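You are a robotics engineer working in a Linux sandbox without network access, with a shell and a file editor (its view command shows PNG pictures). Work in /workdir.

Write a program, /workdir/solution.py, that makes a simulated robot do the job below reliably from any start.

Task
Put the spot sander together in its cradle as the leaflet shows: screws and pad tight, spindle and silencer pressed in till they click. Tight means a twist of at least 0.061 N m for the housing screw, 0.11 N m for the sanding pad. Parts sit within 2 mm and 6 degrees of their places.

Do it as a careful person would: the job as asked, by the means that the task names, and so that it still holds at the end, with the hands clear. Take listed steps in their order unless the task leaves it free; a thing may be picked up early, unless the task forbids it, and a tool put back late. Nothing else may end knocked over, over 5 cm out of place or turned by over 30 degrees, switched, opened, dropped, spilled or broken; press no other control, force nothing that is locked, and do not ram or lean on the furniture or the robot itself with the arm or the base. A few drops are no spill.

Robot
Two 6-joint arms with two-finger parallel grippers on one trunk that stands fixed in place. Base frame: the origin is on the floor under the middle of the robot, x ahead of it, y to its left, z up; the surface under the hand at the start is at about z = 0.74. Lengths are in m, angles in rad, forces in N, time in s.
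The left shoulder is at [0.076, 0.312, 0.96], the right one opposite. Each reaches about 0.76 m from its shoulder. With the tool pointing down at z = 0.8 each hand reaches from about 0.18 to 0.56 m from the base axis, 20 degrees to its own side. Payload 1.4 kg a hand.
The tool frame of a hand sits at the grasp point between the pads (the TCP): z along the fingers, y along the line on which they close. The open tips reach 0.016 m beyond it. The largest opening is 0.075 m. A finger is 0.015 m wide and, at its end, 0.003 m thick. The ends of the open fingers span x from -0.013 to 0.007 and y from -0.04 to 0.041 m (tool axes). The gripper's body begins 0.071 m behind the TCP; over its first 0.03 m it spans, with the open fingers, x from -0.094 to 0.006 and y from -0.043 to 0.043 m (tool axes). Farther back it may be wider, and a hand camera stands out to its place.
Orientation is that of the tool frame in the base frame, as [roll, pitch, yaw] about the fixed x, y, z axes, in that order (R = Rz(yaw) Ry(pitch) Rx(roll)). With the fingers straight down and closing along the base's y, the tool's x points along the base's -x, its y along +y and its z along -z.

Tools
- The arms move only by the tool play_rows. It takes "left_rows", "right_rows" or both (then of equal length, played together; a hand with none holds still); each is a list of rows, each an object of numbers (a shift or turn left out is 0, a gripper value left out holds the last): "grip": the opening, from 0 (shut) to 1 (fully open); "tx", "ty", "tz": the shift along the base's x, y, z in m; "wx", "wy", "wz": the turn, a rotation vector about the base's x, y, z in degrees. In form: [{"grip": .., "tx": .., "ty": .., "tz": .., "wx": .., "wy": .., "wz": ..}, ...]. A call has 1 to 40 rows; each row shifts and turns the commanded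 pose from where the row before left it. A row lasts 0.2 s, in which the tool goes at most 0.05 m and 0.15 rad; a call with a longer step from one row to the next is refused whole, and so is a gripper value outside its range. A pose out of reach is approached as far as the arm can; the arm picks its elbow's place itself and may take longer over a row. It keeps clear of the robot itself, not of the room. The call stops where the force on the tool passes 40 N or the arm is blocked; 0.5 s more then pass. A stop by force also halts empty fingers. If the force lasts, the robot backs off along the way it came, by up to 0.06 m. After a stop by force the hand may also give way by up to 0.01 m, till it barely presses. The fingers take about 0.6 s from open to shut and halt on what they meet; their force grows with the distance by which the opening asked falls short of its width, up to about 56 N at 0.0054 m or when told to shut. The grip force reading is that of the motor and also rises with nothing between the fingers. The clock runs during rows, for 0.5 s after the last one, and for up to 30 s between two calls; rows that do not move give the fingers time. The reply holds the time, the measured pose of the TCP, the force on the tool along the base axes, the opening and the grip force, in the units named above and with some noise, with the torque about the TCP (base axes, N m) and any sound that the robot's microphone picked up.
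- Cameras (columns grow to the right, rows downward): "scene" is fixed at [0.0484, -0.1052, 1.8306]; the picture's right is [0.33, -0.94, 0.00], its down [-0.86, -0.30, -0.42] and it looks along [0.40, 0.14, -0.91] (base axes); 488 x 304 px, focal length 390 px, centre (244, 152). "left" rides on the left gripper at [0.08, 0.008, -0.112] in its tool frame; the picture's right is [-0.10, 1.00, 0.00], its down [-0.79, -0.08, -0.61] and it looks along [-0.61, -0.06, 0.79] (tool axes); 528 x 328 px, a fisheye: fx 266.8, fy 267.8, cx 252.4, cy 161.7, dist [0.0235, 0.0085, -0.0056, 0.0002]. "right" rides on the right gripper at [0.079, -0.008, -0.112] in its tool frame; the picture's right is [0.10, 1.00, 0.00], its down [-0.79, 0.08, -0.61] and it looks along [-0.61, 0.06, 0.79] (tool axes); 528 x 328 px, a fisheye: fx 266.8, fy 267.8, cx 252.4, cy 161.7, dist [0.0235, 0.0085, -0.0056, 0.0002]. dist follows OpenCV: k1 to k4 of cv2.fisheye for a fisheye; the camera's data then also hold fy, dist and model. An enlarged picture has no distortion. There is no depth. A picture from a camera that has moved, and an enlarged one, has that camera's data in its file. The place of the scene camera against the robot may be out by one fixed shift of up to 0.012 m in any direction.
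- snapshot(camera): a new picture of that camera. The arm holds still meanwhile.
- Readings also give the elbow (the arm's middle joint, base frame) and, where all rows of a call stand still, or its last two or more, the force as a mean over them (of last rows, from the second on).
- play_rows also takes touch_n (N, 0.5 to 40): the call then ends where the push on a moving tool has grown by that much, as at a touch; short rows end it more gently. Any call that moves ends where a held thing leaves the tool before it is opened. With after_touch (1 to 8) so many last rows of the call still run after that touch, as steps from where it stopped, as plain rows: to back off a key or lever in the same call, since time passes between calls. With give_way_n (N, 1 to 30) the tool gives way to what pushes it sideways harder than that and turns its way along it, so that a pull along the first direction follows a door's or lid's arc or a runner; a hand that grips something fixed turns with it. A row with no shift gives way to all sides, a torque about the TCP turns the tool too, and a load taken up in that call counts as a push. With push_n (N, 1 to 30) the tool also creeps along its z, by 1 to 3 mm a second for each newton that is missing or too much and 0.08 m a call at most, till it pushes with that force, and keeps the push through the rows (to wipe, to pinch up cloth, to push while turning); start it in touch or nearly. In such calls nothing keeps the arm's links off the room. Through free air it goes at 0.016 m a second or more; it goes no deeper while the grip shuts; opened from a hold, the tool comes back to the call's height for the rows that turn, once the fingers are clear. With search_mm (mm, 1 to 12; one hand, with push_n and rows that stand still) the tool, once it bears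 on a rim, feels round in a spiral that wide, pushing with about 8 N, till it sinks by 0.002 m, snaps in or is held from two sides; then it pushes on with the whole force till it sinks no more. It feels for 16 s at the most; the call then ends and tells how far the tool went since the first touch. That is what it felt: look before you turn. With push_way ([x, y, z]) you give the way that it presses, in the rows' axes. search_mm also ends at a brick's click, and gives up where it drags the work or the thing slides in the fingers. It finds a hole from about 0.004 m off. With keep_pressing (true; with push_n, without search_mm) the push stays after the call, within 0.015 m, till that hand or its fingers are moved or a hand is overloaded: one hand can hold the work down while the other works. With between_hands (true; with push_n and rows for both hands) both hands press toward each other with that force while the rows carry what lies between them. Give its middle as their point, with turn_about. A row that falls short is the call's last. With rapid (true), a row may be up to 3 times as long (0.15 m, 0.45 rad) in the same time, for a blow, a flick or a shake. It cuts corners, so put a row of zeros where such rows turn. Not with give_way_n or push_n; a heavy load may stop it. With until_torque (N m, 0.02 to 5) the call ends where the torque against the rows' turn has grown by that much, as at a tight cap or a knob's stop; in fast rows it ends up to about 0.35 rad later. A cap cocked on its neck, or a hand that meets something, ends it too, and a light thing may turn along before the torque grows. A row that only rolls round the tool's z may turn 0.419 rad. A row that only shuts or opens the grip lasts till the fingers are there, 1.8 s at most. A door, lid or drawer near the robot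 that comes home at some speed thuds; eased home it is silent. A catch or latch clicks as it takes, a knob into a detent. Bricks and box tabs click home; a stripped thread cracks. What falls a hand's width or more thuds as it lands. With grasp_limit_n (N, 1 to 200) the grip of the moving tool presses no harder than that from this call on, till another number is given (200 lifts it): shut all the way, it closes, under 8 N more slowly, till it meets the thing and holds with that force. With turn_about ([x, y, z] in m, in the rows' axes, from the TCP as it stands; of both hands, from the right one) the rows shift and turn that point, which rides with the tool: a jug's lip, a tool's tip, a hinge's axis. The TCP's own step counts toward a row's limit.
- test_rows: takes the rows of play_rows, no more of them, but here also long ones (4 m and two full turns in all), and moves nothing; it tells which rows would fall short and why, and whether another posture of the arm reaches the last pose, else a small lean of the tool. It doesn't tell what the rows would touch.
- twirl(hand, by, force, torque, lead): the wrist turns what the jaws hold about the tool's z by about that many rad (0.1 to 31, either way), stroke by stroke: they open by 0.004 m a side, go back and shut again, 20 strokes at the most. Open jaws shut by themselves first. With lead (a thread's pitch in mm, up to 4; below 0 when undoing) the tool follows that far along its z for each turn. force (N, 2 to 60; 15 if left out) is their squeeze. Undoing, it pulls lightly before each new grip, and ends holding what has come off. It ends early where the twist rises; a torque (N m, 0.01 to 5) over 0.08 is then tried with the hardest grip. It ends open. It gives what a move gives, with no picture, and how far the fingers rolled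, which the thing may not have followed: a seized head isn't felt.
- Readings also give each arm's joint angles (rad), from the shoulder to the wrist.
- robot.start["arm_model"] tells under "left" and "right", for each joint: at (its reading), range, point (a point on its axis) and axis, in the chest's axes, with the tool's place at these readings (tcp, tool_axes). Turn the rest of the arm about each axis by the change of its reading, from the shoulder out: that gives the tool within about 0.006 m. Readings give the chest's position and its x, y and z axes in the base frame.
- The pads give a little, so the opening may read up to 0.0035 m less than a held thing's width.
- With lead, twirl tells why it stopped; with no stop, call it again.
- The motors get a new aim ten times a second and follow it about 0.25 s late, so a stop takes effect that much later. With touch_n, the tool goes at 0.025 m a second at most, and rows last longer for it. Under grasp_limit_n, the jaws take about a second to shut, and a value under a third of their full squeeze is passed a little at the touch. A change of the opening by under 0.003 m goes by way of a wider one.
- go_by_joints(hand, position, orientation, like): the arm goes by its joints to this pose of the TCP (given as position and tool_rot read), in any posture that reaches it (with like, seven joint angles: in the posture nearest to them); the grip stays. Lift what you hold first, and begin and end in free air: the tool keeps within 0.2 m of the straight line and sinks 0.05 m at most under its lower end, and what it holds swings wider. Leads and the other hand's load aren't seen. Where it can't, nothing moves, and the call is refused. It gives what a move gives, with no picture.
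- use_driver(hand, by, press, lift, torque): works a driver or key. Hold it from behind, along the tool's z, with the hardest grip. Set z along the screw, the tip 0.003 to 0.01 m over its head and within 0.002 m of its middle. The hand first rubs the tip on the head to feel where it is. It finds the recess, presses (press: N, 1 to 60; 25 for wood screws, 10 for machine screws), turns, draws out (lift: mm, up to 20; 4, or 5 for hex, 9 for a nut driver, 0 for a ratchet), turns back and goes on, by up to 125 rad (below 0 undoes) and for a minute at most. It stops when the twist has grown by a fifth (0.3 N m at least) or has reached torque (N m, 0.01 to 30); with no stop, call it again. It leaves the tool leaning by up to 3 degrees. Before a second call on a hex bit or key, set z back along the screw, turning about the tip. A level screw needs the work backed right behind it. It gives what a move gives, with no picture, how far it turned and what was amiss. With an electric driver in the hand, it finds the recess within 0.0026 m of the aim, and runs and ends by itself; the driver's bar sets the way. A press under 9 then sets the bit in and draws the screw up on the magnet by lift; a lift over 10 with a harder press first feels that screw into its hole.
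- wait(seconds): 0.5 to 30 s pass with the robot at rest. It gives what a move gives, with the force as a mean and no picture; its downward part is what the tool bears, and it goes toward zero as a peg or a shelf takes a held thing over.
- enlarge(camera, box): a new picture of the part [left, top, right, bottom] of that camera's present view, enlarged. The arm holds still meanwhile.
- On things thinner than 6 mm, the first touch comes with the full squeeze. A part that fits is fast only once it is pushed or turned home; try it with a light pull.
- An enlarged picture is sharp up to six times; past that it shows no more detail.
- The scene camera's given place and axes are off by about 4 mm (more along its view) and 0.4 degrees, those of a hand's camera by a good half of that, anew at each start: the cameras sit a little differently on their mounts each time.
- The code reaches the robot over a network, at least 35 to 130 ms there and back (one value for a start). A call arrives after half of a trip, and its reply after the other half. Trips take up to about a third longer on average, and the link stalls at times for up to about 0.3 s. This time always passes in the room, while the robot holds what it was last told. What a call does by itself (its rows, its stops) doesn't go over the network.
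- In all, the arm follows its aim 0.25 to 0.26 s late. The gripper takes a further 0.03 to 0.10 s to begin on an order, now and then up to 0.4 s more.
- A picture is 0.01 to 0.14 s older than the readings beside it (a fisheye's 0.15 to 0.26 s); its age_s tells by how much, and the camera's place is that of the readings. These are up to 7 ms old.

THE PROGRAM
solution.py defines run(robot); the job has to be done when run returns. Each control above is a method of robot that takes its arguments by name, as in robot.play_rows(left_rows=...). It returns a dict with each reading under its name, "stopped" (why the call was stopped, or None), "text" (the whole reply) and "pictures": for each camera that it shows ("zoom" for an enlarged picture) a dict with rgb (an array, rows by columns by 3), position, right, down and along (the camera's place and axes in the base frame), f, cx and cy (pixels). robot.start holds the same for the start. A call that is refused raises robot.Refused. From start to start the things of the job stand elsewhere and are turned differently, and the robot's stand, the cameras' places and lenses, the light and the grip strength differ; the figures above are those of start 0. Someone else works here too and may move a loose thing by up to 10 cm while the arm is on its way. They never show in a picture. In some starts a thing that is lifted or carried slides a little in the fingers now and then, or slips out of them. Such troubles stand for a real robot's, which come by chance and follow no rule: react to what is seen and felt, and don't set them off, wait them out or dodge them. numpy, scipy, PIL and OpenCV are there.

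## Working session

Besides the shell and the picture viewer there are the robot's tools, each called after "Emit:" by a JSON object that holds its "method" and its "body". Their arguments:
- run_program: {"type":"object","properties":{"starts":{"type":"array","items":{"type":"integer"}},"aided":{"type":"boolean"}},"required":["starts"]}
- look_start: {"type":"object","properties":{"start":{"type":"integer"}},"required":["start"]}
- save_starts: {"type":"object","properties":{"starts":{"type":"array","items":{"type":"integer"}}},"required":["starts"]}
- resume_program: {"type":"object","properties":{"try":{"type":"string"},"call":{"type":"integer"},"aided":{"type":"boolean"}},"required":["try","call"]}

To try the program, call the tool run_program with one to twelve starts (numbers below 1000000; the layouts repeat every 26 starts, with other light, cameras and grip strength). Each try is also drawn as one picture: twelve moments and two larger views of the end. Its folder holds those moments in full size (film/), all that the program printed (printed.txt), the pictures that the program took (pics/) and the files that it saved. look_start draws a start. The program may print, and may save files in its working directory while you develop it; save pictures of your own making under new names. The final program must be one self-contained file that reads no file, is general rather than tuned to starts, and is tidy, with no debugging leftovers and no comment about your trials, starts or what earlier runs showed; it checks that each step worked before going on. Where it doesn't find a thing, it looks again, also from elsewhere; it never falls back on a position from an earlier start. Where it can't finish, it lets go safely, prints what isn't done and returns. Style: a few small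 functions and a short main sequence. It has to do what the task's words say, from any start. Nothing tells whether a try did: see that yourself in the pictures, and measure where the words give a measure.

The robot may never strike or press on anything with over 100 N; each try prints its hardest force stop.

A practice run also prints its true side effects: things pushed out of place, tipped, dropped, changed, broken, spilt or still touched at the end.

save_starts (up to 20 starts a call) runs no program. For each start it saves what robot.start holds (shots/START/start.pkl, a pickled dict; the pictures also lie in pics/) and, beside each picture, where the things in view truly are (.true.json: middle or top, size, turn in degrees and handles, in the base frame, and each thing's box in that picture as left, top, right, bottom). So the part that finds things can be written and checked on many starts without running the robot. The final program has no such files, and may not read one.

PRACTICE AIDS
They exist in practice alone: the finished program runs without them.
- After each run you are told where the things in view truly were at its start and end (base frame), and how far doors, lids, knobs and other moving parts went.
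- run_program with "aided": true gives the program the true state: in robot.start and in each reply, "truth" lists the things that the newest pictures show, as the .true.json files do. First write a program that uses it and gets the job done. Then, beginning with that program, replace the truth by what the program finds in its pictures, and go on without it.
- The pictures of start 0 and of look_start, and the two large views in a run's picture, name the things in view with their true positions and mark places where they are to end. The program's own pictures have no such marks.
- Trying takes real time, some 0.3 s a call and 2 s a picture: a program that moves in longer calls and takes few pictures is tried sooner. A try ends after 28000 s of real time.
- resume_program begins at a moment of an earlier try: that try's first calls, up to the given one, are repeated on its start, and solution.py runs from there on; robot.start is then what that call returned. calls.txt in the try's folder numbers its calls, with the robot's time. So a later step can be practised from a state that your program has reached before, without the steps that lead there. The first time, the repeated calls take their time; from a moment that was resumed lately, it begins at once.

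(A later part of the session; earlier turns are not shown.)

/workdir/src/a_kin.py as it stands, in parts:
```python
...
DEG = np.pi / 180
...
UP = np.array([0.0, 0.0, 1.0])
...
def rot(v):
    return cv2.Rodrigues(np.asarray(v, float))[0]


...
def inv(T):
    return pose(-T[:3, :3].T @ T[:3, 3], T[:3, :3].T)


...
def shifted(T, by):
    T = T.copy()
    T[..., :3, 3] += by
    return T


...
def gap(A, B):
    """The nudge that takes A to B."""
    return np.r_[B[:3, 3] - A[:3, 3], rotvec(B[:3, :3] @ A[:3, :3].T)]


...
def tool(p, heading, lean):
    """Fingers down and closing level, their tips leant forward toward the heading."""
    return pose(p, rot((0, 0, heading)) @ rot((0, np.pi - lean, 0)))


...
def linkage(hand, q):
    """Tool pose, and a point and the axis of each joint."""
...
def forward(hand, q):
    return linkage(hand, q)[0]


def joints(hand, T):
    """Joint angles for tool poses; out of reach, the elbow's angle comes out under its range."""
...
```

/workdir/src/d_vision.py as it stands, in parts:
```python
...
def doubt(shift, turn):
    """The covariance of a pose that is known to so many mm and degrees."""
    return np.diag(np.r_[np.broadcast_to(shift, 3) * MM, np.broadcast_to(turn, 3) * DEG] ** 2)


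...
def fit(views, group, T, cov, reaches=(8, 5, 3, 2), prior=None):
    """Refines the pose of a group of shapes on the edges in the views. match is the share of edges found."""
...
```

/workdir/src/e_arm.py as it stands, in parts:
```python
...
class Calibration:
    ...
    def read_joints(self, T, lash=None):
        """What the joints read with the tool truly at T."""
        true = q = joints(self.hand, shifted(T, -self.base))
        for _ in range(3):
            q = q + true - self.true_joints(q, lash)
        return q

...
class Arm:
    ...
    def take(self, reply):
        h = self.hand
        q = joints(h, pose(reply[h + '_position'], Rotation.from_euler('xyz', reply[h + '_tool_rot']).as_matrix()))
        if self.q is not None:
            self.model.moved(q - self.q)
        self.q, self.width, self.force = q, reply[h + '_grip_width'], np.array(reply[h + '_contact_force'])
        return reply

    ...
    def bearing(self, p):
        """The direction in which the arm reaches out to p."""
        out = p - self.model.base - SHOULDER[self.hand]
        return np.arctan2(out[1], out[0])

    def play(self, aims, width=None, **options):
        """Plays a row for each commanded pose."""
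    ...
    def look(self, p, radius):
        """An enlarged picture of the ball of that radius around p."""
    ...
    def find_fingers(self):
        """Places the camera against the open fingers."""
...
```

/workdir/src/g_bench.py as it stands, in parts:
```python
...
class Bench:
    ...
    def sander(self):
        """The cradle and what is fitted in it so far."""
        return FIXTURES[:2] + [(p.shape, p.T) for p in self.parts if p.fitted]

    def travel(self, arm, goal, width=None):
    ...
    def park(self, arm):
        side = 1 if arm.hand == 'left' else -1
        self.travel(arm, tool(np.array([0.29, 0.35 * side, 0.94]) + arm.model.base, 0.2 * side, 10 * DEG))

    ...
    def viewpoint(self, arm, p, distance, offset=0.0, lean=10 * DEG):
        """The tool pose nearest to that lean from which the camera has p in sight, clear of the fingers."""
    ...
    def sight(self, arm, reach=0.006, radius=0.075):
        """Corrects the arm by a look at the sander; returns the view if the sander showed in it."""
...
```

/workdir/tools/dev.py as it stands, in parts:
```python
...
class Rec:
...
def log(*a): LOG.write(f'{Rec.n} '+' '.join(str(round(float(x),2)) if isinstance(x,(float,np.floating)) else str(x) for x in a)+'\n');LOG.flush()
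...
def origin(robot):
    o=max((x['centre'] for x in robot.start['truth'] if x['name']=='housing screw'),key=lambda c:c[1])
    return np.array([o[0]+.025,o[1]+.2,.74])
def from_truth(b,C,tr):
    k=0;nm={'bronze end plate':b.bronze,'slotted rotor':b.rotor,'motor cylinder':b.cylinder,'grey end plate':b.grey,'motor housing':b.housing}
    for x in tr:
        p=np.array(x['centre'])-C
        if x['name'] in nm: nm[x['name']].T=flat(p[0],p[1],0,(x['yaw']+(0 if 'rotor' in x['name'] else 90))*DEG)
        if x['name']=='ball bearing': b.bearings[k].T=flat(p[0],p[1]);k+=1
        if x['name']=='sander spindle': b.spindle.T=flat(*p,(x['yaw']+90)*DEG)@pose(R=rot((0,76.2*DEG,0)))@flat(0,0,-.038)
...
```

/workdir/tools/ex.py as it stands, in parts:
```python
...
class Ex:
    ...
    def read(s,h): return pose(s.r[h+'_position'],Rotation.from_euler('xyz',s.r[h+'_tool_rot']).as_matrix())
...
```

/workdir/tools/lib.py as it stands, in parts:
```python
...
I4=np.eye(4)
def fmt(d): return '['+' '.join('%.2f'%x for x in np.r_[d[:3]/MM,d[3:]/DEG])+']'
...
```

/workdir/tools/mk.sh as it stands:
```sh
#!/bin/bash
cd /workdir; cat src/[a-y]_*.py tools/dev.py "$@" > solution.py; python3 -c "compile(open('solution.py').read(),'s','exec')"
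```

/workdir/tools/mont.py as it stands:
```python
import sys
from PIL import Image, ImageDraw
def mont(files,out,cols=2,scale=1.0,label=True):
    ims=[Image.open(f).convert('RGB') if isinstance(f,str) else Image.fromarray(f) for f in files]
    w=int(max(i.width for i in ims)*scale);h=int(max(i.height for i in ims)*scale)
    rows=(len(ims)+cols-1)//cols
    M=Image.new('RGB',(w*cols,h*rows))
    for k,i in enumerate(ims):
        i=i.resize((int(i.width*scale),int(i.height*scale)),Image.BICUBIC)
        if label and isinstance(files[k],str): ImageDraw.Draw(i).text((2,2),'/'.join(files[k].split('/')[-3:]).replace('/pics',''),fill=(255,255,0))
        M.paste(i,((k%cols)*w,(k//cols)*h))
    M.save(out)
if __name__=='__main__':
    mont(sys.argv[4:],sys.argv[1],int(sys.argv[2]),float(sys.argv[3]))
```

```bash
cd /workdir; cat > tools/an8.py <<'E'
exec(open('/workdir/tools/lib.py').read())
def Q(d):
    r=np.array(d['qr']);return np.array([-r[0],r[1],r[3],r[4],r[5]-np.pi/2,-r[6]])
def tau(d):
    T,P,A=linkage('left',d['q']);J=np.vstack([np.cross(A,T[:3,3]-P).T,A.T]);return -J.T@np.r_[d['F'],d['M']]
D=pickle.load(open(f'/workdir/runs/011_start0/D.pkl','rb'))
for tag in('J1','J4'):
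  S=[d for d in D if d['tag']==tag];A0=forward('left',S[0]['aim'])
  for d in S[:26]:
    print(fmt(gap(A0,forward('left',d['aim']))),'miss',fmt(gap(forward('left',d['aim']),forward('left',d['q']))),'lag',((d['aim']-Q(d))*1e3).round().astype(int),'tau',tau(d))
E
python3 tools/an8.py
```

```text
[0.00 0.00 0.00 0.00 0.00 0.00] miss [-0.51 0.70 -0.47 0.23 0.14 -0.26] lag [ 0 -2  2 -5  0 -6] tau [0.55 0.14 0.51 0.42 0.17 0.06]
[0.30 0.40 -0.00 0.00 0.00 0.00] miss [-0.81 0.40 -0.57 0.23 0.14 -0.26] lag [ 1 -2  2 -5 -1 -6] tau [ 0.29 -0.    0.3   0.27  0.1   0.  ]
[0.60 0.90 -0.00 -0.00 -0.00 0.10] miss [-0.81 0.60 -0.87 0.23 0.14 -0.36] lag [ 0 -2  2 -5  0 -6] tau [-0.17  0.41  0.49  0.26 -0.05  0.02]
[0.90 1.40 -0.00 0.00 -0.00 0.10] miss [-0.91 0.40 -0.87 0.23 0.14 -0.24] lag [ 1 -2  2 -5 -1 -5] tau [ 0.15  0.34  0.32  0.13  0.06 -0.02]
[1.20 1.90 -0.00 -0.00 -0.00 0.20] miss [-1.21 -0.10 -0.97 0.23 0.14 -0.34] lag [ 2 -2  2 -5 -1 -6] tau [-0.52  0.52  0.66  0.37 -0.17 -0.04]
[1.50 2.30 -0.00 -0.00 -0.00 0.30] miss [-2.21 -0.30 -1.07 0.35 0.33 -0.27] lag [ 3 -2  2 -9 -2 -3] tau [ 0.05 -0.57 -0.73 -0.43  0.01 -0.01]
[1.90 2.80 -0.00 -0.00 -0.00 0.30] miss [-0.61 -1.60 1.03 0.19 0.09 -0.27] lag [  4  -3  10 -11  -3  -1] tau [ 0.09 -0.42 -0.79 -0.57  0.02 -0.  ]
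[2.20 3.30 -0.00 0.00 0.00 0.40] miss [-0.51 -1.70 1.03 0.19 0.09 -0.26] lag [  3  -3  10 -11  -2  -2] tau [ 0.29 -0.05 -0.4  -0.35  0.1   0.01]
[2.50 3.80 -0.00 -0.00 -0.00 0.40] miss [-0.71 -1.90 1.13 0.19 0.09 -0.26] lag [  5  -4  11 -11  -1  -1] tau [ 0.27 -0.66 -0.79 -0.47  0.1   0.03]
[2.80 4.20 -0.00 -0.00 -0.00 0.50] miss [-1.61 -3.40 1.93 0.13 -0.00 -0.47] lag [  7  -1  10 -11  -3  -2] tau [ 0.16  0.67  1.23  0.87  0.04 -0.05]
[2.50 3.80 -0.00 -0.00 -0.00 0.40] miss [-0.71 -2.00 1.33 0.19 0.09 -0.26] lag [  5  -4  11 -11  -3  -1] tau [ 0.43 -0.2  -0.17 -0.09  0.11  0.04]
[2.20 3.30 -0.00 0.00 0.00 0.40] miss [-0.81 -2.10 1.53 0.19 0.09 -0.26] lag [  5  -1  10 -11  -2  -2] tau [0.04 0.4  0.55 0.36 0.03 0.01]
[1.90 2.80 -0.00 -0.00 -0.00 0.30] miss [-0.51 -1.60 1.43 0.19 0.09 -0.16] lag [  4  -3  10 -11  -3  -1] tau [ 0.21  0.02 -0.19 -0.2   0.07 -0.02]
[1.50 2.30 -0.00 -0.00 -0.00 0.30] miss [-0.11 -0.80 0.43 0.09 0.02 -0.24] lag [ 1 -2  6 -4  0 -3] tau [0.34 0.73 1.26 0.87 0.08 0.06]
[1.20 1.90 -0.00 -0.00 -0.00 0.20] miss [-0.41 -0.90 0.13 0.09 0.02 -0.14] lag [ 2 -4  6 -5 -3 -2] tau [-0.05  0.61  0.52  0.23  0.    0.02]
[0.90 1.40 -0.00 -0.00 -0.00 0.10] miss [0.09 -0.20 0.13 0.09 0.02 -0.04] lag [ 1 -4  6 -5 -3 -1] tau [ 0.2  -0.14  0.07  0.11  0.08  0.02]
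[0.60 0.90 0.00 -0.00 -0.00 0.10] miss [0.69 0.70 -0.27 0.15 0.12 -0.04] lag [ 0 -4  6 -5  0 -2] tau [ 0.26 -0.23 -1.03 -0.85  0.08  0.03]
[0.30 0.40 -0.00 0.00 -0.00 0.00] miss [0.29 0.20 0.03 0.09 0.02 -0.06] lag [ 1 -2  6 -5 -3 -2] tau [ 0.24  0.16  0.29  0.2   0.09 -0.  ]
[0.00 -0.00 0.00 -0.00 -0.00 0.00] miss [0.49 0.30 -0.07 0.09 0.02 -0.06] lag [ 0 -4  6 -5 -2  0] tau [-0.27 -0.48 -0.57 -0.34 -0.08 -0.01]
[-0.30 -0.50 -0.00 0.00 -0.00 -0.10] miss [0.29 -0.10 0.23 0.09 0.02 0.04] lag [ 0 -2  6 -5 -3  0] tau [-0.01  0.16 -0.12 -0.19  0.01  0.03]
[-0.60 -1.00 -0.00 -0.00 -0.00 -0.20] miss [0.49 0.30 0.23 0.09 0.02 0.14] lag [-1 -1  5 -5 -3  1] tau [-0.02 -0.12 -0.15 -0.11 -0.02 -0.02]
[-0.90 -1.40 0.00 0.00 -0.00 -0.20] miss [0.79 0.70 0.13 0.09 0.02 0.14] lag [-2 -2  6 -5 -2  0] tau [-0.39  0.2   0.1   0.01 -0.07 -0.02]
[-1.20 -1.90 -0.00 0.00 -0.00 -0.30] miss [1.09 1.10 0.13 0.13 -0.01 -0.02] lag [-3 -3  5 -5 -1 -3] tau [-0.19 -0.04 -0.45 -0.41 -0.06 -0.03]
[-1.50 -2.40 -0.00 0.00 0.00 -0.30] miss [0.79 1.00 -0.27 0.19 0.09 -0.02] lag [-2 -3  5 -5  0 -4] tau [-0.03 -0.72 -1.6  -1.19 -0.01 -0.04]
[-1.90 -2.90 -0.00 -0.00 -0.00 -0.40] miss [1.29 1.50 0.03 0.13 -0.01 0.08] lag [-4 -4  6 -5  0 -4] tau [-0.17 -0.3  -0.35 -0.2  -0.05 -0.04]
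[-2.20 -3.30 -0.00 -0.00 -0.00 -0.50] miss [1.39 1.10 0.03 0.13 -0.01 0.01] lag [-2 -2  6 -5 -1 -1] tau [ 0.07 -0.23  0.13  0.21 -0.01 -0.02]
[0.00 0.00 0.00 0.00 0.00 0.00] miss [-0.91 -0.50 -2.17 0.06 -0.06 -0.27] lag [ 2  0 -8 10 -2 -2] tau [0.13 0.19 0.44 0.33 0.07 0.02]
[-0.50 0.40 -0.20 0.10 0.10 0.00] miss [-0.41 -0.90 -1.97 -0.04 -0.16 -0.27] lag [ 2  0 -8 12 -2 -2] tau [-0.1  -0.11  0.17  0.21 -0.04 -0.03]
[-1.00 0.70 -0.40 0.10 0.30 -0.00] miss [-1.51 0.40 -2.17 0.12 0.15 -0.24] lag [ 0  0 -6  4  2 -2] tau [-0.5  -0.18 -0.19 -0.09 -0.13 -0.03]
[-1.50 1.00 -0.60 0.20 0.40 0.00] miss [-1.21 0.20 -1.67 0.04 0.18 -0.27] lag [ 0  0 -5  1  3 -2] tau [-0.04 -0.03 -0.33 -0.3  -0.03  0.03]
[-2.00 1.40 -0.80 0.30 0.50 0.00] miss [-0.71 -0.20 -1.47 -0.06 0.08 -0.27] lag [ 0  0 -5  3  3 -2] tau [0.12 0.4  0.24 0.05 0.03 0.01]
[-2.50 1.70 -0.90 0.40 0.60 0.00] miss [-0.61 -0.20 -1.87 -0.09 0.07 -0.27] lag [ 0  0 -8  8  4 -2] tau [-0.17  0.    0.33  0.32 -0.06  0.05]
[-3.00 2.00 -1.10 0.50 0.80 0.00] miss [-1.11 -0.30 -0.37 0.05 0.06 -0.33] lag [ 2  1 -1 -1  0 -4] tau [-0.52 -0.44 -0.19 -0.   -0.11 -0.03]
[-3.50 2.40 -1.30 0.60 0.90 0.00] miss [-1.01 -1.20 -0.37 0.10 -0.01 -0.28] lag [ 2 -1 -1  1  0 -2] tau [-0.31  0.16  0.01 -0.05 -0.1  -0.03]
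[-4.00 2.70 -1.50 0.60 1.00 -0.00] miss [-0.61 -1.30 -0.27 0.10 -0.11 -0.28] lag [ 2  0  1  2 -1 -2] tau [-0.23  0.69  0.79  0.45 -0.04 -0.02]
[-4.60 3.10 -1.70 0.70 1.10 0.00] miss [-1.11 -0.70 -2.27 0.13 -0.02 -0.22] lag [ 2 -1 -6  6 -1 -2] tau [-0.41  0.19  0.5   0.36 -0.13 -0.  ]
[-4.00 2.70 -1.50 0.60 1.00 -0.00] miss [-1.61 -0.10 -2.57 0.26 0.13 -0.28] lag [ 2  0 -8  5 -1 -2] tau [-0.05 -0.23 -0.08  0.02  0.01  0.02]
[-3.50 2.40 -1.30 0.60 0.90 0.00] miss [-1.61 0.20 -1.87 0.20 0.14 -0.28] lag [ 2 -1 -8  3  0 -2] tau [ 0.13  0.06 -0.29 -0.3   0.07  0.04]
[-3.00 2.00 -1.10 0.50 0.80 0.00] miss [-2.31 0.30 -2.07 0.30 0.24 -0.28] lag [ 2  1 -8  1  0 -2] tau [-0.01 -0.24 -0.33 -0.19  0.04  0.01]
[-2.50 1.70 -0.90 0.40 0.60 0.00] miss [-0.61 -0.80 -0.87 -0.01 0.02 -0.27] lag [ 2  0 -3  3  0 -2] tau [-0.13  0.15  0.47  0.37 -0.05  0.  ]
[-2.00 1.40 -0.80 0.30 0.50 0.00] miss [-1.11 -0.50 -1.07 0.09 0.12 -0.27] lag [ 2  0 -3  0 -1 -2] tau [-0.07 -0.1   0.4   0.41 -0.04 -0.03]
[-1.50 1.00 -0.60 0.20 0.40 0.00] miss [-1.51 -0.00 -1.27 0.19 0.22 -0.21] lag [ 2  0 -3 -2 -1 -2] tau [ 0.15 -0.13  0.05  0.11  0.04  0.04]
[-1.00 0.70 -0.40 0.10 0.30 -0.00] miss [-1.81 0.10 -1.17 0.29 0.32 -0.33] lag [ 2 -2 -1 -4 -2 -2] tau [-0.42 -0.35 -0.59 -0.39 -0.15 -0.04]
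[-0.50 0.40 -0.20 0.10 0.10 0.00] miss [-0.41 -0.20 -1.27 0.06 -0.02 -0.16] lag [ 0  0 -5  5  0 -2] tau [0.09 0.41 0.35 0.14 0.04 0.01]
[-0.00 0.00 0.00 0.00 0.00 0.00] miss [-0.91 0.20 -1.47 0.16 0.08 -0.16] lag [ 0  0 -5  3  0 -4] tau [-0.3   0.13 -0.07 -0.11 -0.1  -0.04]
[0.50 -0.30 0.20 -0.10 -0.10 0.00] miss [-0.51 -0.30 -0.07 0.19 0.09 -0.16] lag [ 0  0  1 -4 -1 -4] tau [0.33 0.49 0.91 0.63 0.1  0.04]
[1.00 -0.60 0.40 -0.20 -0.20 0.00] miss [-0.21 0.20 0.43 0.23 0.09 -0.16] lag [ 0 -1  5 -7 -1 -4] tau [ 0.27  0.08 -0.03 -0.05  0.12  0.04]
[1.50 -1.00 0.60 -0.30 -0.30 0.00] miss [0.49 -0.40 1.33 0.09 0.01 -0.21] lag [ 0 -1 10 -9  0 -2] tau [0.44 0.5  1.54 1.2  0.09 0.05]
[2.00 -1.30 0.80 -0.30 -0.50 -0.00] miss [-0.11 -0.10 0.33 0.12 0.26 -0.21] lag [  0  -4   9 -11   0  -2] tau [-0.42  0.41  0.35  0.15 -0.14 -0.04]
[2.50 -1.60 1.00 -0.40 -0.60 -0.00] miss [-0.31 0.60 -2.67 0.06 0.12 -0.21] lag [-1 -3 -4  4  2 -4] tau [ 0.04 -1.08 -2.22 -1.62 -0.02  0.03]
[3.00 -2.00 1.20 -0.50 -0.70 -0.00] miss [-1.31 0.20 -1.87 0.16 0.22 -0.21] lag [ 2 -3 -2  0 -1 -2] tau [ 0.27 -0.56 -0.6  -0.32  0.09  0.06]
[3.50 -2.30 1.40 -0.60 -0.80 0.00] miss [-1.11 -0.30 -0.87 0.28 0.17 -0.27] lag [ 2 -3  3 -5 -1 -2] tau [ 0.14 -0.51 -0.62 -0.34  0.07  0.  ]
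```

```bash
cd /workdir; cat > tools/an8.py <<'E'
exec(open('/workdir/tools/lib.py').read())
D=pickle.load(open(f'/workdir/runs/011_start0/D.pkl','rb'))
def f3(d): return '%5.1f %5.1f %5.1f |%5.1f'%(*(rot((0,0,.585))@d[:3]*1e3),(rot((0,0,.585))@d[3:])[1]*1e3)
for tag in('J1','J4','J5'):
  S=[d for d in D if d['tag']==tag and 'seen' in d];A0=forward('left',S[0]['aim']);print(tag,'rad tan z pitch: aim, read, seen')
  for d in S:
    print(f3(gap(A0,forward('left',d['aim']))),'  ',f3(gap(forward('left',S[0]['q']),forward('left',d['q']))),'  ',f3(gap(S[0]['seen'],d['seen'])))
E
python3 tools/an8.py
```

```text
J1 rad tan z pitch: aim, read, seen
  0.0   0.0   0.0 |  0.0      0.0   0.0   0.0 |  0.0      0.0   0.0   0.0 |  0.0
 -0.1   1.2   0.0 | -0.0     -0.1   1.1  -0.3 | -0.0     -0.1   0.0  -0.0 |  0.2
 -0.0   2.2   0.0 | -0.0     -0.8   0.9  -0.5 |  4.0     -0.8   0.0  -0.2 |  3.4
 -0.0   3.5   0.0 |  0.0      1.4   1.9   1.6 | -1.0      1.2   0.3   2.1 | -2.8
 -0.0   4.5   0.0 | -0.0      1.4   0.9   2.5 | -3.0      1.3   0.8   2.1 | -3.0
 -0.0   3.5   0.0 |  0.0      1.4   1.4   2.1 | -1.0      1.3   0.8   2.1 | -3.0
 -0.0   2.2   0.0 | -0.0      1.2   1.6   1.0 | -3.0      1.4   0.8   2.1 | -3.9
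 -0.1   1.2   0.0 | -0.0      1.0   1.2   0.7 | -3.0      1.1   0.8   1.0 | -3.7
 -0.0   0.0   0.0 |  0.0      1.0   0.4   0.6 | -3.0      0.9   0.8   0.8 | -3.2
 -0.0  -1.1   0.0 | -0.0      1.2  -0.9   0.8 | -3.0      1.0   0.4   0.8 | -3.3
 -0.0  -2.2   0.0 | -0.0      1.2  -1.0   0.7 | -3.0      1.0   0.3   0.8 | -3.5
  0.0  -3.3  -0.0 |  0.0      1.0  -1.9   0.3 | -1.0      1.0  -0.5   0.9 | -3.6
 -0.0  -4.5   0.0 | -0.0      1.4  -2.7   0.6 | -3.0      1.1  -1.5   0.9 | -3.8
  0.0  -5.6   0.0 | -0.0      1.3  -3.8   0.7 | -3.0      1.0  -2.5   0.8 | -3.5
  0.0  -6.7   0.0 | -0.0      1.1  -5.1   0.2 | -3.0      1.0  -4.2   0.7 | -3.5
  0.0  -5.6   0.0 | -0.0      1.0  -5.2   0.2 | -1.0      0.7  -4.3   0.3 | -3.1
 -0.0  -4.5   0.0 | -0.0      1.0  -4.7   0.1 | -1.0      0.7  -4.3   0.3 | -2.9
  0.0  -3.3  -0.0 |  0.0      0.1  -3.6  -1.0 | -0.0     -0.1  -4.3  -0.8 | -1.1
 -0.0  -2.2   0.0 | -0.0      0.1  -3.1  -1.0 | -0.0     -0.0  -4.2  -0.8 | -1.0
 -0.0  -1.1   0.0 | -0.0      0.1  -2.9  -1.2 |  0.0     -0.0  -3.3  -0.8 | -1.1
J4 rad tan z pitch: aim, read, seen
  0.0   0.0   0.0 |  0.0      0.0   0.0   0.0 |  0.0      0.0   0.0   0.0 |  0.0
 -1.2  -0.1  -0.4 |  5.3     -2.4   0.4  -0.1 | 11.0     -2.3  -0.6   0.1 | 11.0
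 -2.4  -0.0  -0.7 | 10.2     -2.9   0.5  -0.6 | 13.0     -2.9  -0.6  -0.6 | 12.6
 -3.6   0.0  -1.1 | 16.5     -3.9  -0.6   0.5 | 20.0     -3.7  -0.3   0.7 | 19.0
 -4.9  -0.0  -1.5 | 20.3     -5.6  -0.2  -1.8 | 24.0     -5.7  -0.3  -1.7 | 24.4
 -3.6   0.0  -1.1 | 16.5     -5.2   0.3  -1.0 | 23.0     -5.3  -0.3  -1.2 | 23.3
 -2.4  -0.0  -0.7 | 10.2     -2.6  -0.0   0.4 | 13.0     -2.7  -0.3   0.2 | 13.2
 -1.2  -0.1  -0.4 |  5.3     -2.6   0.1   0.3 | 13.0     -2.7  -0.3   0.2 | 13.3
  0.0  -0.0  -0.0 | -0.0     -0.4   0.6   0.7 |  3.0     -0.3  -0.2   0.8 |  2.6
  1.2  -0.0   0.4 | -4.8      0.8   0.4   2.3 |  1.0      0.7  -0.2   2.1 |  0.4
  2.4  -0.1   0.8 | -9.7      2.9   0.9   4.1 | -6.0      2.6  -0.1   3.7 | -3.8
  3.6  -0.0   1.2 |-15.0      2.9   1.3   0.5 |-10.0      3.1  -0.1   0.9 |-11.2
  4.8  -0.0   1.6 |-19.8      3.9   0.1   2.7 |-12.0      3.9  -0.1   2.7 |-12.1
  6.0  -0.1   2.0 |-26.1      5.2   0.2   1.7 |-20.0      5.3  -0.1   1.8 |-20.5
  7.2  -0.0   2.4 |-30.0      6.2   0.5   2.9 |-22.0      6.1  -0.0   3.1 |-22.4
  6.0  -0.1   2.0 |-26.1      6.2   0.2   3.0 |-22.0      6.1  -0.0   3.1 |-22.5
  4.8  -0.0   1.6 |-19.8      5.4   0.4   1.7 |-20.0      5.4  -0.0   1.9 |-21.0
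  3.6  -0.0   1.2 |-15.0      2.9  -0.1  -0.1 |-12.0      2.7  -0.0   0.1 |-11.0
  2.4  -0.1   0.8 | -9.7      0.9   0.0  -0.5 | -5.0      1.1  -0.1  -0.4 | -3.8
  1.2  -0.0   0.4 | -4.8      1.0   0.1  -0.2 | -5.0      1.1  -0.1  -0.4 | -3.9
J5 rad tan z pitch: aim, read, seen
  0.0   0.0   0.0 |  0.0      0.0   0.0   0.0 |  0.0      0.0   0.0   0.0 |  0.0
 -0.1   0.8   0.0 | -1.0     -0.7   0.7   0.1 |  5.0     -1.0   1.1   0.3 |  5.4
 -0.1   1.7   0.1 |  0.4     -0.9   1.8   0.2 |  4.9     -1.1   1.5   0.4 |  5.7
 -0.0   2.6   0.1 | -0.5     -1.0   2.2   0.2 |  4.9     -1.1   1.8   0.4 |  5.6
 -0.1   3.4   0.1 | -0.1      0.8   3.5   2.8 | -0.2      0.9   3.6   2.9 |  0.5
 -0.0   2.6   0.1 | -0.5      0.6   3.0   2.7 |  1.8      0.7   3.6   2.8 |  1.2
 -0.1   1.7   0.1 |  0.4      0.4   3.2   2.3 |  1.9      0.5   3.6   2.5 |  2.0
 -0.1   0.8   0.0 | -1.0      0.3   2.5   1.9 |  2.9      0.2   2.2   2.1 |  2.8
  0.0  -0.0   0.0 | -0.0      0.1   2.1   1.9 |  3.9      0.1   2.2   2.1 |  3.3
 -0.0  -0.9   0.0 | -0.5      0.2   0.6   1.9 |  3.0      0.1   0.6   2.1 |  3.1
 -0.1  -1.7   0.0 | -0.9      0.2   0.2   1.8 |  3.0      0.1   0.6   2.0 |  3.2
 -0.1  -2.6   0.0 |  0.0     -0.5  -0.6   1.9 |  7.0     -0.4  -0.2   2.3 |  6.6
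  0.0  -3.5   0.0 | -1.4      0.3  -1.1   1.0 |  2.0      0.1  -0.2   1.2 |  2.3
 -0.0  -4.3   0.0 | -0.4      0.3  -2.4   0.9 |  2.1      0.1  -1.4   1.2 |  2.4
 -0.0  -5.2   0.0 | -0.9      0.2  -3.2   1.0 |  2.1      0.1  -2.4   1.2 |  2.3
 -0.0  -4.3   0.0 | -0.4     -0.0  -3.6   0.9 |  2.1     -0.1  -2.6   1.1 |  3.0
  0.0  -3.5  -0.0 | -1.4      0.0  -2.4   1.0 |  2.1      0.0  -2.6   1.2 |  2.9
 -0.1  -2.6   0.0 |  0.0     -0.5  -2.0  -0.3 |  2.1     -0.6  -1.9  -0.1 |  3.4
 -0.1  -1.7   0.0 | -0.9     -0.5  -0.7   0.1 |  2.0     -0.6  -0.9  -0.1 |  3.4
 -0.0  -0.9   0.0 | -0.5     -0.6  -0.4  -0.2 |  2.0     -0.6  -0.5  -0.1 |  3.4
```

```bash
cd /workdir; cat > tools/x5.py <<'E'
def run(robot):
    robot=Rec(robot);C=origin(robot);b=Bench(robot,C);b.C=C;from_truth(b,C,robot.start['truth'])
    a=b.arms[0];D=[]
    p=np.array([0,0,.13]);T=tool(p,a.bearing(p),28*DEG)
    b.park(a);b.travel(a,T)
    def rec(tag,r,x):
        D.append(dict(tag=tag,x=x,qr=r['left_joint angles'],p=r['left_position'],o=r['left_tool_rot']));pickle.dump(D,open('D.pkl','wb'))
    def rows(tag,seq):
        x=0
        for row in seq:
            r=robot.play_rows(left_rows=[row,{'tx':0.}]);x+=sum(row.values());rec(tag,r,x)
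        return r
    rows('zero',[{'tx':0.}]*5)
    rows('wiggle',[{'ty':.0001},{'ty':-.0001}]*6)
    rows('x',[{'tx':.00025}]*24+[{'tx':-.00025}]*24)
    rows('z',[{'tz':.00025}]*20)
    r=rows('wy',[{'wy':.1}]*24)
    p0,o=np.array(r['left_position']),r['left_tool_rot']
    for k in [*range(16),*range(16,-1,-1)]:
        r=robot.go_by_joints(hand='left',position=(p0+[k*.00025,0,0]).tolist(),orientation=list(o),like=r['left_joint angles']);rec('gbj',r,k*.00025)
    log(r['text'])
E
tools/mk.sh tools/x5.py; cat > tools/an8.py <<'E'
exec(open('/workdir/tools/lib.py').read())
def Q(d):
    r=np.array(d['qr']);return np.array([-r[0],r[1],r[3],r[4],r[5]-np.pi/2,-r[6]])
D=pickle.load(open(f'/workdir/runs/012_start0/D.pkl','rb'))
for tag in dict.fromkeys(d['tag'] for d in D):
    S=[d for d in D if d['tag']==tag];print(tag)
    for j in range(6): print(f' J{j+1}',' '.join('%3d'%round((Q(d)[j]-Q(S[0])[j])*1e3) for d in S))
E
```

```text
(no output)
```

Emit:
{"method": "run_program", "body": {"starts": [0], "aided": true}}

```text
start 0: the program ran to its end; ended at 135 s after 144 calls; force stops 0; side effects: none; picture: runs/012_start0/film.png
truly, at the start (base frame, m): ball bearing middle [0.324, 0.17, 0.744], turned 142.0 degrees; ball bearing middle [0.562, -0.151, 0.744], turned -36.0 degrees; bronze end plate middle [0.512, 0.108, 0.744], turned -149.0 degrees; slotted rotor middle [0.586, 0.084, 0.751], turned -70.0 degrees; motor cylinder middle [0.67, 0.258, 0.75], turned -108.0 degrees; grey end plate middle [0.382, -0.239, 0.744], turned 5.0 degrees; motor housing middle [0.578, -0.467, 0.768], turned 14.0 degrees; housing screw middle [0.485, -0.19, 0.777], turned -90.0 degrees; housing screw middle [0.485, -0.222, 0.777], turned -90.0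 degrees; housing screw middle [0.485, -0.254, 0.777], turned -90.0 degrees; sander spindle middle [0.351, -0.112, 0.754], turned 113.0 degrees; exhaust silencer middle [0.485, -0.292, 0.79], turned -90.0 degrees; sanding pad middle [0.59, -0.235, 0.789], turned -90.0 degrees; tee handle hex key middle [0.589, -0.333, 0.806], turned -90.0 degrees
truly, at the end (base frame, m): ball bearing middle [0.324, 0.17, 0.744], turned 142.0 degrees; ball bearing middle [0.562, -0.151, 0.744], turned -36.0 degrees; bronze end plate middle [0.512, 0.108, 0.744], turned -149.0 degrees; slotted rotor middle [0.586, 0.084, 0.751], turned -70.0 degrees; motor cylinder middle [0.67, 0.258, 0.75], turned -108.0 degrees; grey end plate middle [0.382, -0.239, 0.744], turned 5.0 degrees; motor housing middle [0.578, -0.467, 0.768], turned 14.0 degrees; housing screw middle [0.485, -0.19, 0.777], turned -90.0 degrees; housing screw middle [0.485, -0.222, 0.777], turned -90.0 degrees; housing screw middle [0.485, -0.254, 0.777], turned -90.0 degrees; sander spindle middle [0.351, -0.112, 0.754], turned 113.0 degrees; exhaust silencer middle [0.485, -0.292, 0.79], turned -90.0 degrees; sanding pad middle [0.59, -0.235, 0.789], turned -90.0 degrees; sander head middle [0.51, -0.029, 0.782], turned -90.0 degrees; leaflet middle [0.768, -0.049, 0.873], turned -91.0 degrees; tee handle hex key middle [0.589, -0.333, 0.806], turned -90.0 degrees
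```

```bash
cd /workdir; python3 tools/an8.py; tail -25 runs/012_start0/log.txt | cut -c1-300
```

```text
zero
 J1   0   0   0   0   0
 J2   0   0   0   0   0
 J3   0   0   0   0   0
 J4   0   0   0   0   0
 J5   0   0   0   0   0
 J6   0   0   0   0   0
wiggle
 J1   0   0   0   0   0   0  -2  -2  -2  -2  -2  -2
 J2   0   2   4   4   4   4   4   4   4   4   4   4
 J3   0  -6 -11 -11 -11 -11 -11 -11 -11 -11 -11 -13
 J4   0   0   2   2   2   2   4   4   4   4   4   4
 J5   0   0   0   0   0   0   0   0   0   0   0   0
 J6   0   0   0   0   0   0   0  -2  -2  -2  -2  -2
x
 J1   0   0   2   0   0   0   2   2   4   4   4   4   4   4   4   4   4   2   4   4   4   4   4   4   4   4   4   2   4   4   4   4   4   4   2   2   2   2   2   2   2   2   2   0   0   0   0   0
 J2   0   0   5   3   5   5   5   5   7   7   7   7   7   7   7   7  10  10  12  12  14  14  14  14  14  14  17  17  17  17  17  17  17  17  17  17  17  17  17  15  15  15  15  15  15  15  14  14
 J3   0   0  -8  -7  -7  -8  -8  -8 -15 -15 -15 -15 -15 -15 -15 -15 -19 -17 -21 -21 -26 -26 -26 -26 -26 -26 -29 -29 -27 -27 -27 -26 -26 -22 -17 -17 -17 -17 -17 -15 -14 -14 -14  -8  -8  -8  -8  -8
 J4   0   0   2   2   2   2   3   5   9   9   9   9   9   9   9   9   9   9  10  10  10  10  10  10  10  10  10  10  10  12  12  10  10  10   7   7   7   7   7   7   7   7   7   5   5   5   5   5
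 J5   0   0   0   0   0   0   0   0  -2   0   0   0   0   0   0   0   0   0   0   0   0   0   0   0   0   0   0   0   0   0   0   0   0   0   0   0   0   0   0   0   0   0   0   0   0   0   0   0
 J6   0   0   2   2   2   2   2   2   2   2   2   2   2   2   2   2   2   2   2   2   2   2   2   2   2   2   2   2   2   2   2   2   2   2   2   2   2   2   2   2   2   2   2   2   2   2   2   2
z
 J1   0   0   0   2   0   0   0   2   2   0   0   0   0   0   0   0   0   0   0   0
 J2   0   0   0  -2   0  -2  -2  -2  -2  -6  -6  -6  -6  -6  -6  -6  -6  -6  -6  -6
 J3   0   0   0   0   0   0   0   0   0   1   1   1   1   1   1   1   1   1   1   1
 J4   0   0   0   0   2   0   0   0   0   0   2   2   2   2   2   2   4   4   5   5
 J5   0   0   0   0   0   0   0   0   0   0   0   0   0   0   0   0   0   0   0   0
 J6   0   0   0   0   0   0   0   0   0   0   0   0   0   0   0   0   0   0   0   0
wy
 J1   0   0   0   0   0   0   0   2   2   2   2   2   2   4   4   4   4   4   4   4   4   6   6   4
 J2   0   0   0   0   0   0   0   4   4   4   4   4   4  16  16  16  16  16  16  16  20  20  20  25
 J3   0  -1  -1 -17 -17 -17 -17 -31 -31 -31 -31 -31 -31 -59 -59 -59 -59 -59 -59 -59 -68 -68 -68 -76
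 J4   0   4   4  20  20  20  20  28  28  28  28  28  28  56  56  56  56  56  56  56  65  65  65  77
 J5   0   0   0   0   0   0   0  -5  -5  -5  -5  -5  -5  -9  -9  -9  -9  -9  -9 -10 -19 -19 -19 -17
 J6   0   0   0   0   0   0   0   0   0   0   0   0   0   0   0   0   0   0   0   0  -2  -2  -2  -5
gbj
 J1   0   0   0   0   0   0   0   2   0   2   2   0   2   2   2   2   2   2   2   2   2   2   2   2   2   2   2   2   2   0   0   0   0
 J2   0   0   0   0   0   0   0   2   3   3   3   5   7   7   7   8   8   8   8   8  10   8   8   8   8   8   8   8   8   8   8   8   8
 J3   0   0   0  -2  -2  -2  -2  -9  -9  -9  -9 -18 -18 -20 -20 -25 -25 -25 -25 -25 -25 -25 -25 -25 -25 -16 -16 -16 -16  -7  -7  -7  -7
 J4   0   0   0   2   2   2   2   6   6   6   6   9   9   9   9  11  11  11  11  11  11  11  11  11  11   7   7   7   7   6   6   6   6
 J5   0   0   0   0   0   0   0   0   0   0   0   0   0   0   0   0   0   0   0   0   0   0   0   0   0   0   0   0   0   0   0   0   0
 J6   0   0   0   0   0   0   0   0   0   0   0   0   0   0   0   0   0   0   0   0   0   0   0   0   0   0   0   0   0   0   0   0   0
144 time_s: 135.1
left_position: [0.5053, -0.0023, 0.8776]
left_tool_rot: [-3.109, 0.468, 2.567]
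left_contact_force: [1.6, -2.1, 0.9]
left_ft_torque: [0.02, 0.03, -0.03]
left_grip_width: 0.075
left_grip_force: 0.0
left_joint angles: [0.588, 0.846, 0.0, 1.058, 0.77, 1.545, 0.012]
left_elbow: [0.2412, 0.1791, 1.1349]
right_position: [0.2695, -0.4502, 1.0057]
right_tool_rot: [-3.13, 0.002, 3.14]
right_contact_force: [-0.5, -0.9, 1.6]
right_ft_torque: [0.0, -0.01, 0.01]
right_grip_width: 0.075
right_grip_force: 0.0
right_joint angles: [-0.529, 0.082, 0.0, 1.637, 1.415, 1.58, -0.527]
right_elbow: [0.0959, -0.3207, 1.2228]
chest position: [-0.0001, -0.0002, 0.9599]
chest axes: [[1.0, 0.0, 0.0], [0.0, 1.0, 0.0], [0.0, 0.0, 1.0]]
```

```bash
cd /workdir; cat > tools/x4.py <<'E'
def run(robot):
    robot=Rec(robot);C=origin(robot);b=Bench(robot,C);b.C=C;from_truth(b,C,robot.start['truth'])
    a=b.arms[0];D=[]
    p=np.array([0,0,.1]);T=tool(p,a.bearing(p),28*DEG)
    b.park(a);b.travel(a,T)
    def rec(tag,see=False):
        r=Rec.last;d=dict(tag=tag,aim=joints('left',a.aim),q=a.q.copy(),qr=r['left_joint angles'],F=r['left_contact_force'],M=r['left_ft_torque'],T=a.T,t=r['time_s'])
        D.append(d);pickle.dump(D,open("D.pkl","wb"))
    def aimq(qs):
        rows=[]
        for q in qs:
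            T=forward('left',q);d=gap(a.aim,T);a.aim=T
            rows.append(dict(zip(('tx', 'ty', 'tz', 'wx', 'wy', 'wz'), np.r_[d[:3],d[3:]/DEG].tolist())))
        a.take(robot.play_rows(left_rows=rows))
    K=np.eye(6)[5]*.03
    for j in range(5):
        q0=joints('left',a.aim);e=np.eye(6)[j]*(1.e-3 if j==0 else 2.e-3)
        for k in [*range(1,10),*range(8,-10,-1),*range(-8,1)]:
            q=q0+k*e;aimq([q+K,q-K,q,q]);rec(f'J{j+1}')
E
tools/mk.sh tools/x4.py; cat > tools/an8.py <<'E'
exec(open('/workdir/tools/lib.py').read())
def Q(d):
    r=np.array(d['qr']);return np.array([-r[0],r[1],r[3],r[4],r[5]-np.pi/2,-r[6]])
for st in(0,3):
    D=pickle.load(open(f'/workdir/runs/013_start{st}/D.pkl','rb'))
    for j in range(5):
        S=[d for d in D if d['tag']==f'J{j+1}']
        a0=S[0]['aim'][j]
        if st==0 and j<2: print(f'   aim',' '.join('%3d'%round((d['aim'][j]-a0)*1e3) for d in S))
        print(f'J{j+1}   q',' '.join('%3d'%round((Q(d)[j]-a0)*1e3) for d in S),'others',np.ptp([Q(d) for d in S],axis=0)*1e3)
E
```

```text
(no output)
```

Emit:
{"method": "run_program", "body": {"starts": [0,3], "aided": true}}

```text
start 0: the program ran to its end; ended at 251 s after 182 calls; force stops 0; side effects: none; picture: runs/013_start0/film.png
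truly, at the start (base frame, m): ball bearing middle [0.324, 0.17, 0.744], turned 142.0 degrees; ball bearing middle [0.562, -0.151, 0.744], turned -36.0 degrees; bronze end plate middle [0.512, 0.108, 0.744], turned -149.0 degrees; slotted rotor middle [0.586, 0.084, 0.751], turned -70.0 degrees; motor cylinder middle [0.67, 0.258, 0.75], turned -108.0 degrees; grey end plate middle [0.382, -0.239, 0.744], turned 5.0 degrees; motor housing middle [0.578, -0.467, 0.768], turned 14.0 degrees; housing screw middle [0.485, -0.19, 0.777], turned -90.0 degrees; housing screw middle [0.485, -0.222, 0.777], turned -90.0 degrees; housing screw middle [0.485, -0.254, 0.777], turned -90.0 degrees; sander spindle middle [0.351, -0.112, 0.754], turned 113.0 degrees; exhaust silencer middle [0.485, -0.292, 0.79], turned -90.0 degrees; sanding pad middle [0.59, -0.235, 0.789], turned -90.0 degrees; tee handle hex key middle [0.589, -0.333, 0.806], turned -90.0 degrees
truly, at the end (base frame, m): ball bearing middle [0.324, 0.17, 0.744], turned 142.0 degrees; ball bearing middle [0.562, -0.151, 0.744], turned -36.0 degrees; bronze end plate middle [0.512, 0.108, 0.744], turned -149.0 degrees; slotted rotor middle [0.586, 0.084, 0.751], turned -70.0 degrees; motor cylinder middle [0.67, 0.258, 0.75], turned -108.0 degrees; grey end plate middle [0.382, -0.239, 0.744], turned 5.0 degrees; motor housing middle [0.578, -0.467, 0.768], turned 14.0 degrees; housing screw middle [0.485, -0.19, 0.777], turned -90.0 degrees; housing screw middle [0.485, -0.222, 0.777], turned -90.0 degrees; housing screw middle [0.485, -0.254, 0.777], turned -90.0 degrees; sander spindle middle [0.351, -0.112, 0.754], turned 113.0 degrees; exhaust silencer middle [0.485, -0.292, 0.79], turned -90.0 degrees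; sanding pad middle [0.59, -0.235, 0.789], turned -90.0 degrees; sander head middle [0.51, -0.029, 0.782], turned -90.0 degrees; leaflet middle [0.768, -0.049, 0.873], turned -91.0 degrees; tee handle hex key middle [0.589, -0.333, 0.806], turned -90.0 degrees

start 3: the program ran to its end; ended at 251 s after 182 calls; force stops 0; side effects: none; picture: runs/013_start3/film.png
truly, at the start (base frame, m): ball bearing middle [0.4, 0.205, 0.744], turned -166.0 degrees; ball bearing middle [0.564, -0.148, 0.744], turned 95.0 degrees; bronze end plate middle [0.616, 0.037, 0.744], turned -45.0 degrees; slotted rotor middle [0.666, 0.262, 0.751], turned 34.0 degrees; motor cylinder middle [0.397, 0.04, 0.75], turned 126.0 degrees; grey end plate middle [0.346, -0.063, 0.744], turned 153.0 degrees; motor housing middle [0.404, -0.375, 0.768], turned -102.0 degrees; housing screw middle [0.485, -0.19, 0.777], turned -90.0 degrees; housing screw middle [0.485, -0.222, 0.777], turned -90.0 degrees; housing screw middle [0.485, -0.254, 0.777], turned -90.0 degrees; sander spindle middle [0.375, -0.206, 0.754], turned -162.0 degrees; exhaust silencer middle [0.485, -0.292, 0.79], turned -90.0 degrees; sanding pad middle [0.59, -0.235, 0.789], turned -90.0 degrees; tee handle hex key middle [0.589, -0.333, 0.806], turned -90.0 degrees
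truly, at the end (base frame, m): ball bearing middle [0.4, 0.205, 0.744], turned -166.0 degrees; ball bearing middle [0.564, -0.148, 0.744], turned 95.0 degrees; bronze end plate middle [0.616, 0.037, 0.744], turned -45.0 degrees; slotted rotor middle [0.666, 0.262, 0.751], turned 34.0 degrees; motor cylinder middle [0.397, 0.04, 0.75], turned 126.0 degrees; grey end plate middle [0.346, -0.063, 0.744], turned 153.0 degrees; motor housing middle [0.404, -0.375, 0.768], turned -102.0 degrees; housing screw middle [0.485, -0.19, 0.777], turned -90.0 degrees; housing screw middle [0.485, -0.222, 0.777], turned -90.0 degrees; housing screw middle [0.485, -0.254, 0.777], turned -90.0 degrees; sander spindle middle [0.375, -0.206, 0.754], turned -162.0 degrees; exhaust silencer middle [0.485, -0.292, 0.79], turned -90.0 degrees; sanding pad middle [0.59, -0.235, 0.789], turned -90.0 degrees; sander head middle [0.51, -0.029, 0.782], turned -90.0 degrees; leaflet middle [0.791, -0.036, 0.873], turned -85.0 degrees; tee handle hex key middle [0.589, -0.333, 0.806], turned -90.0 degrees
```

```bash
cd /workdir; python3 tools/an8.py; tail -5 runs/013_start0/log.txt | cut -c1-300
```

```text
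   aim   0   1   2   3   4   5   6   7   8   7   6   5   4   3   2   1   0  -1  -2  -3  -4  -5  -6  -7  -8  -9 -10  -9  -8  -7  -6  -5  -4  -3  -2  -1
J1   q   4   2   4   0   2   6   6   4   7   6   4   2   2   0   0   0  -1  -1  -3  -3  -5  -5  -7  -8  -8 -10 -12  -8 -10 -12 -10  -8  -8  -8  -8  -8 others [19.  7. 15. 11.  7.  8.]
   aim   0   2   4   6   8  10  12  14  16  14  12  10   8   6   4   2   0  -2  -4  -6  -8 -10 -12 -14 -16 -18 -20 -18 -16 -14 -12 -10  -8  -6  -4  -2
J2   q  -2  -2  -2   0   2   3   5   8  12  10  10  10  10   8   7   3   0  -2  -2  -5  -7  -7  -9 -11 -12 -14 -19 -18 -19 -19 -18 -18 -18 -18 -18 -16 others [ 5. 31. 16. 12.  5. 11.]
J3   q  10  12  12  15  14  17  12  12  22  22  19  17  17  14  17  12   8   5   5   8  -2  10   8   5   3   1   1   1   8   5   7   5  10  12  15  15 others [ 5.  5. 24. 16.  5.  7.]
J4   q -10  -9  -7   0  -3  -3   2   2   7   7   2   0   2  -5  -5  -3 -12 -12 -21 -21 -19 -22 -24 -28 -24 -28 -33 -31 -28 -26 -28 -21 -21 -24 -12 -14 others [ 7.  5. 17. 40.  7. 11.]
J5   q   9   7  11  13  14  16  16  20  21  21  20  18  16  16  14  13   9   6   4   2   0   0  -3  -3  -8  -8 -12 -10  -7  -7  -3  -3   0   2   4   7 others [ 5.  5. 10. 12. 33. 10.]
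J1   q   0   0   0   2   4   4   4   6   6   4   4   2   2   0   0  -1  -1  -3  -3  -5  -8  -7 -10 -10 -12 -14 -15 -15 -14 -12 -12 -10 -12  -8  -7  -7 others [21.  9. 23. 19.  9. 14.]
J2   q   0   2   4   6   9   9  11  12  12  12  12  11  11  11   9   7   0  -1  -3  -3  -7 -10 -10 -12 -17 -19 -19 -19 -19 -19 -21 -17 -17 -12 -12 -12 others [ 5. 33. 24. 17.  7. 10.]
J3   q  12  15  19  22  26  33  24  26  29  31  26  29  33  17  17  20  22  22  17  13  13  13  12  13  10  12   6  10  19  10  26  19  26  27  24  27 others [ 7.  9. 27. 19.  5.  7.]
J4   q -18 -13 -14 -11 -13  -9  -7 -11   0  -9  -7  -2 -11 -14 -14 -14 -16 -23 -23 -28 -30 -25 -35 -33 -37 -33 -33 -33 -35 -33 -32 -30 -23 -20 -21 -16 others [ 7.  4. 14. 37.  7.  8.]
J5   q  12  10  15  17  21  21  26  27  27  27  24  24  22  19  19  17  14  14   8   8   8   5   3   0  -2  -4  -7  -4  -4  -2   3   1   3   7   8  12 others [ 6.  3. 14.  8. 34.  9.]
```

```bash
cd /workdir
cat > tools/x4.py <<'E'
def run(robot):
    robot=Rec(robot);C=origin(robot);b=Bench(robot,C);b.C=C;from_truth(b,C,robot.start['truth'])
    a=b.arms[0];D=[]
    b.park(a);a.find_fingers()
    p=np.array([0,0,.095]);T=tool(p,a.bearing(p),28*DEG)
    b.travel(a,b.viewpoint(a,np.array([0,0,.03]),.25));b.sight(a,.06,.13)
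    b.travel(a,T);b.sight(a,.02)
    def rec(tag,d):
        g=b.sander();v=b.look(a,np.array([0,0,.04]),.06,*g);f=fit([v],g,I4,doubt(10,3),(14,10,8,5,3,2))
        D.append(dict(tag=tag,d=d,aim=joints('left',a.aim),q=a.q.copy(),T=a.T,seen=inv(f.T)@a.T));pickle.dump(D,open("D.pkl","wb"))
    rng=np.random.default_rng(1);K=np.eye(6)[5]
    for tag,n,kick in(('fast',3,0),('fastkick',3,.012),('slow',10,0),('slowkick',10,.012)):
        for k in range(13):
            d=rng.uniform(-1,1,3)*[.001,.001,.002]*(k>4);G=shifted(T,d)
            Q=[a.model.read_joints(shifted(G,z*UP),np.zeros(6)) for z in np.r_[.006,.012,np.linspace(.012,0,n+1)]]
            Q=[q+K*kick*(-1)**(len(Q)-i) for i,q in enumerate(Q)]
            a.play([forward('left',q) for q in Q+Q[-1:]]);rec(tag,d)
E
tools/mk.sh tools/x4.py; cat > tools/an8.py <<'E'
exec(open('/workdir/tools/lib.py').read())
for st in(0,3):
  D=pickle.load(open(f'/workdir/runs/014_start{st}/D.pkl','rb'))
  for tag in dict.fromkeys(d['tag'] for d in D):
    S=[d for d in D if d['tag']==tag]
    E=np.array([rot((0,0,.585))@(d['seen'][:3,3]-d['d']-[0,0,.095])*1e3 for d in S]);print(st,tag,'sd',E[1:].std(0))
    for k in range(3): print('   ',' '.join('%5.1f'%x for x in E[:,k]))
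    print('    d',' '.join('%5.1f'%x for x in [(rot((0,0,.585))@d['d'])[1]*1e3 for d in S]),' lag',np.mean([d['aim']-d['q'] for d in S],0)*1e3)
E
```

```text
(no output)
```

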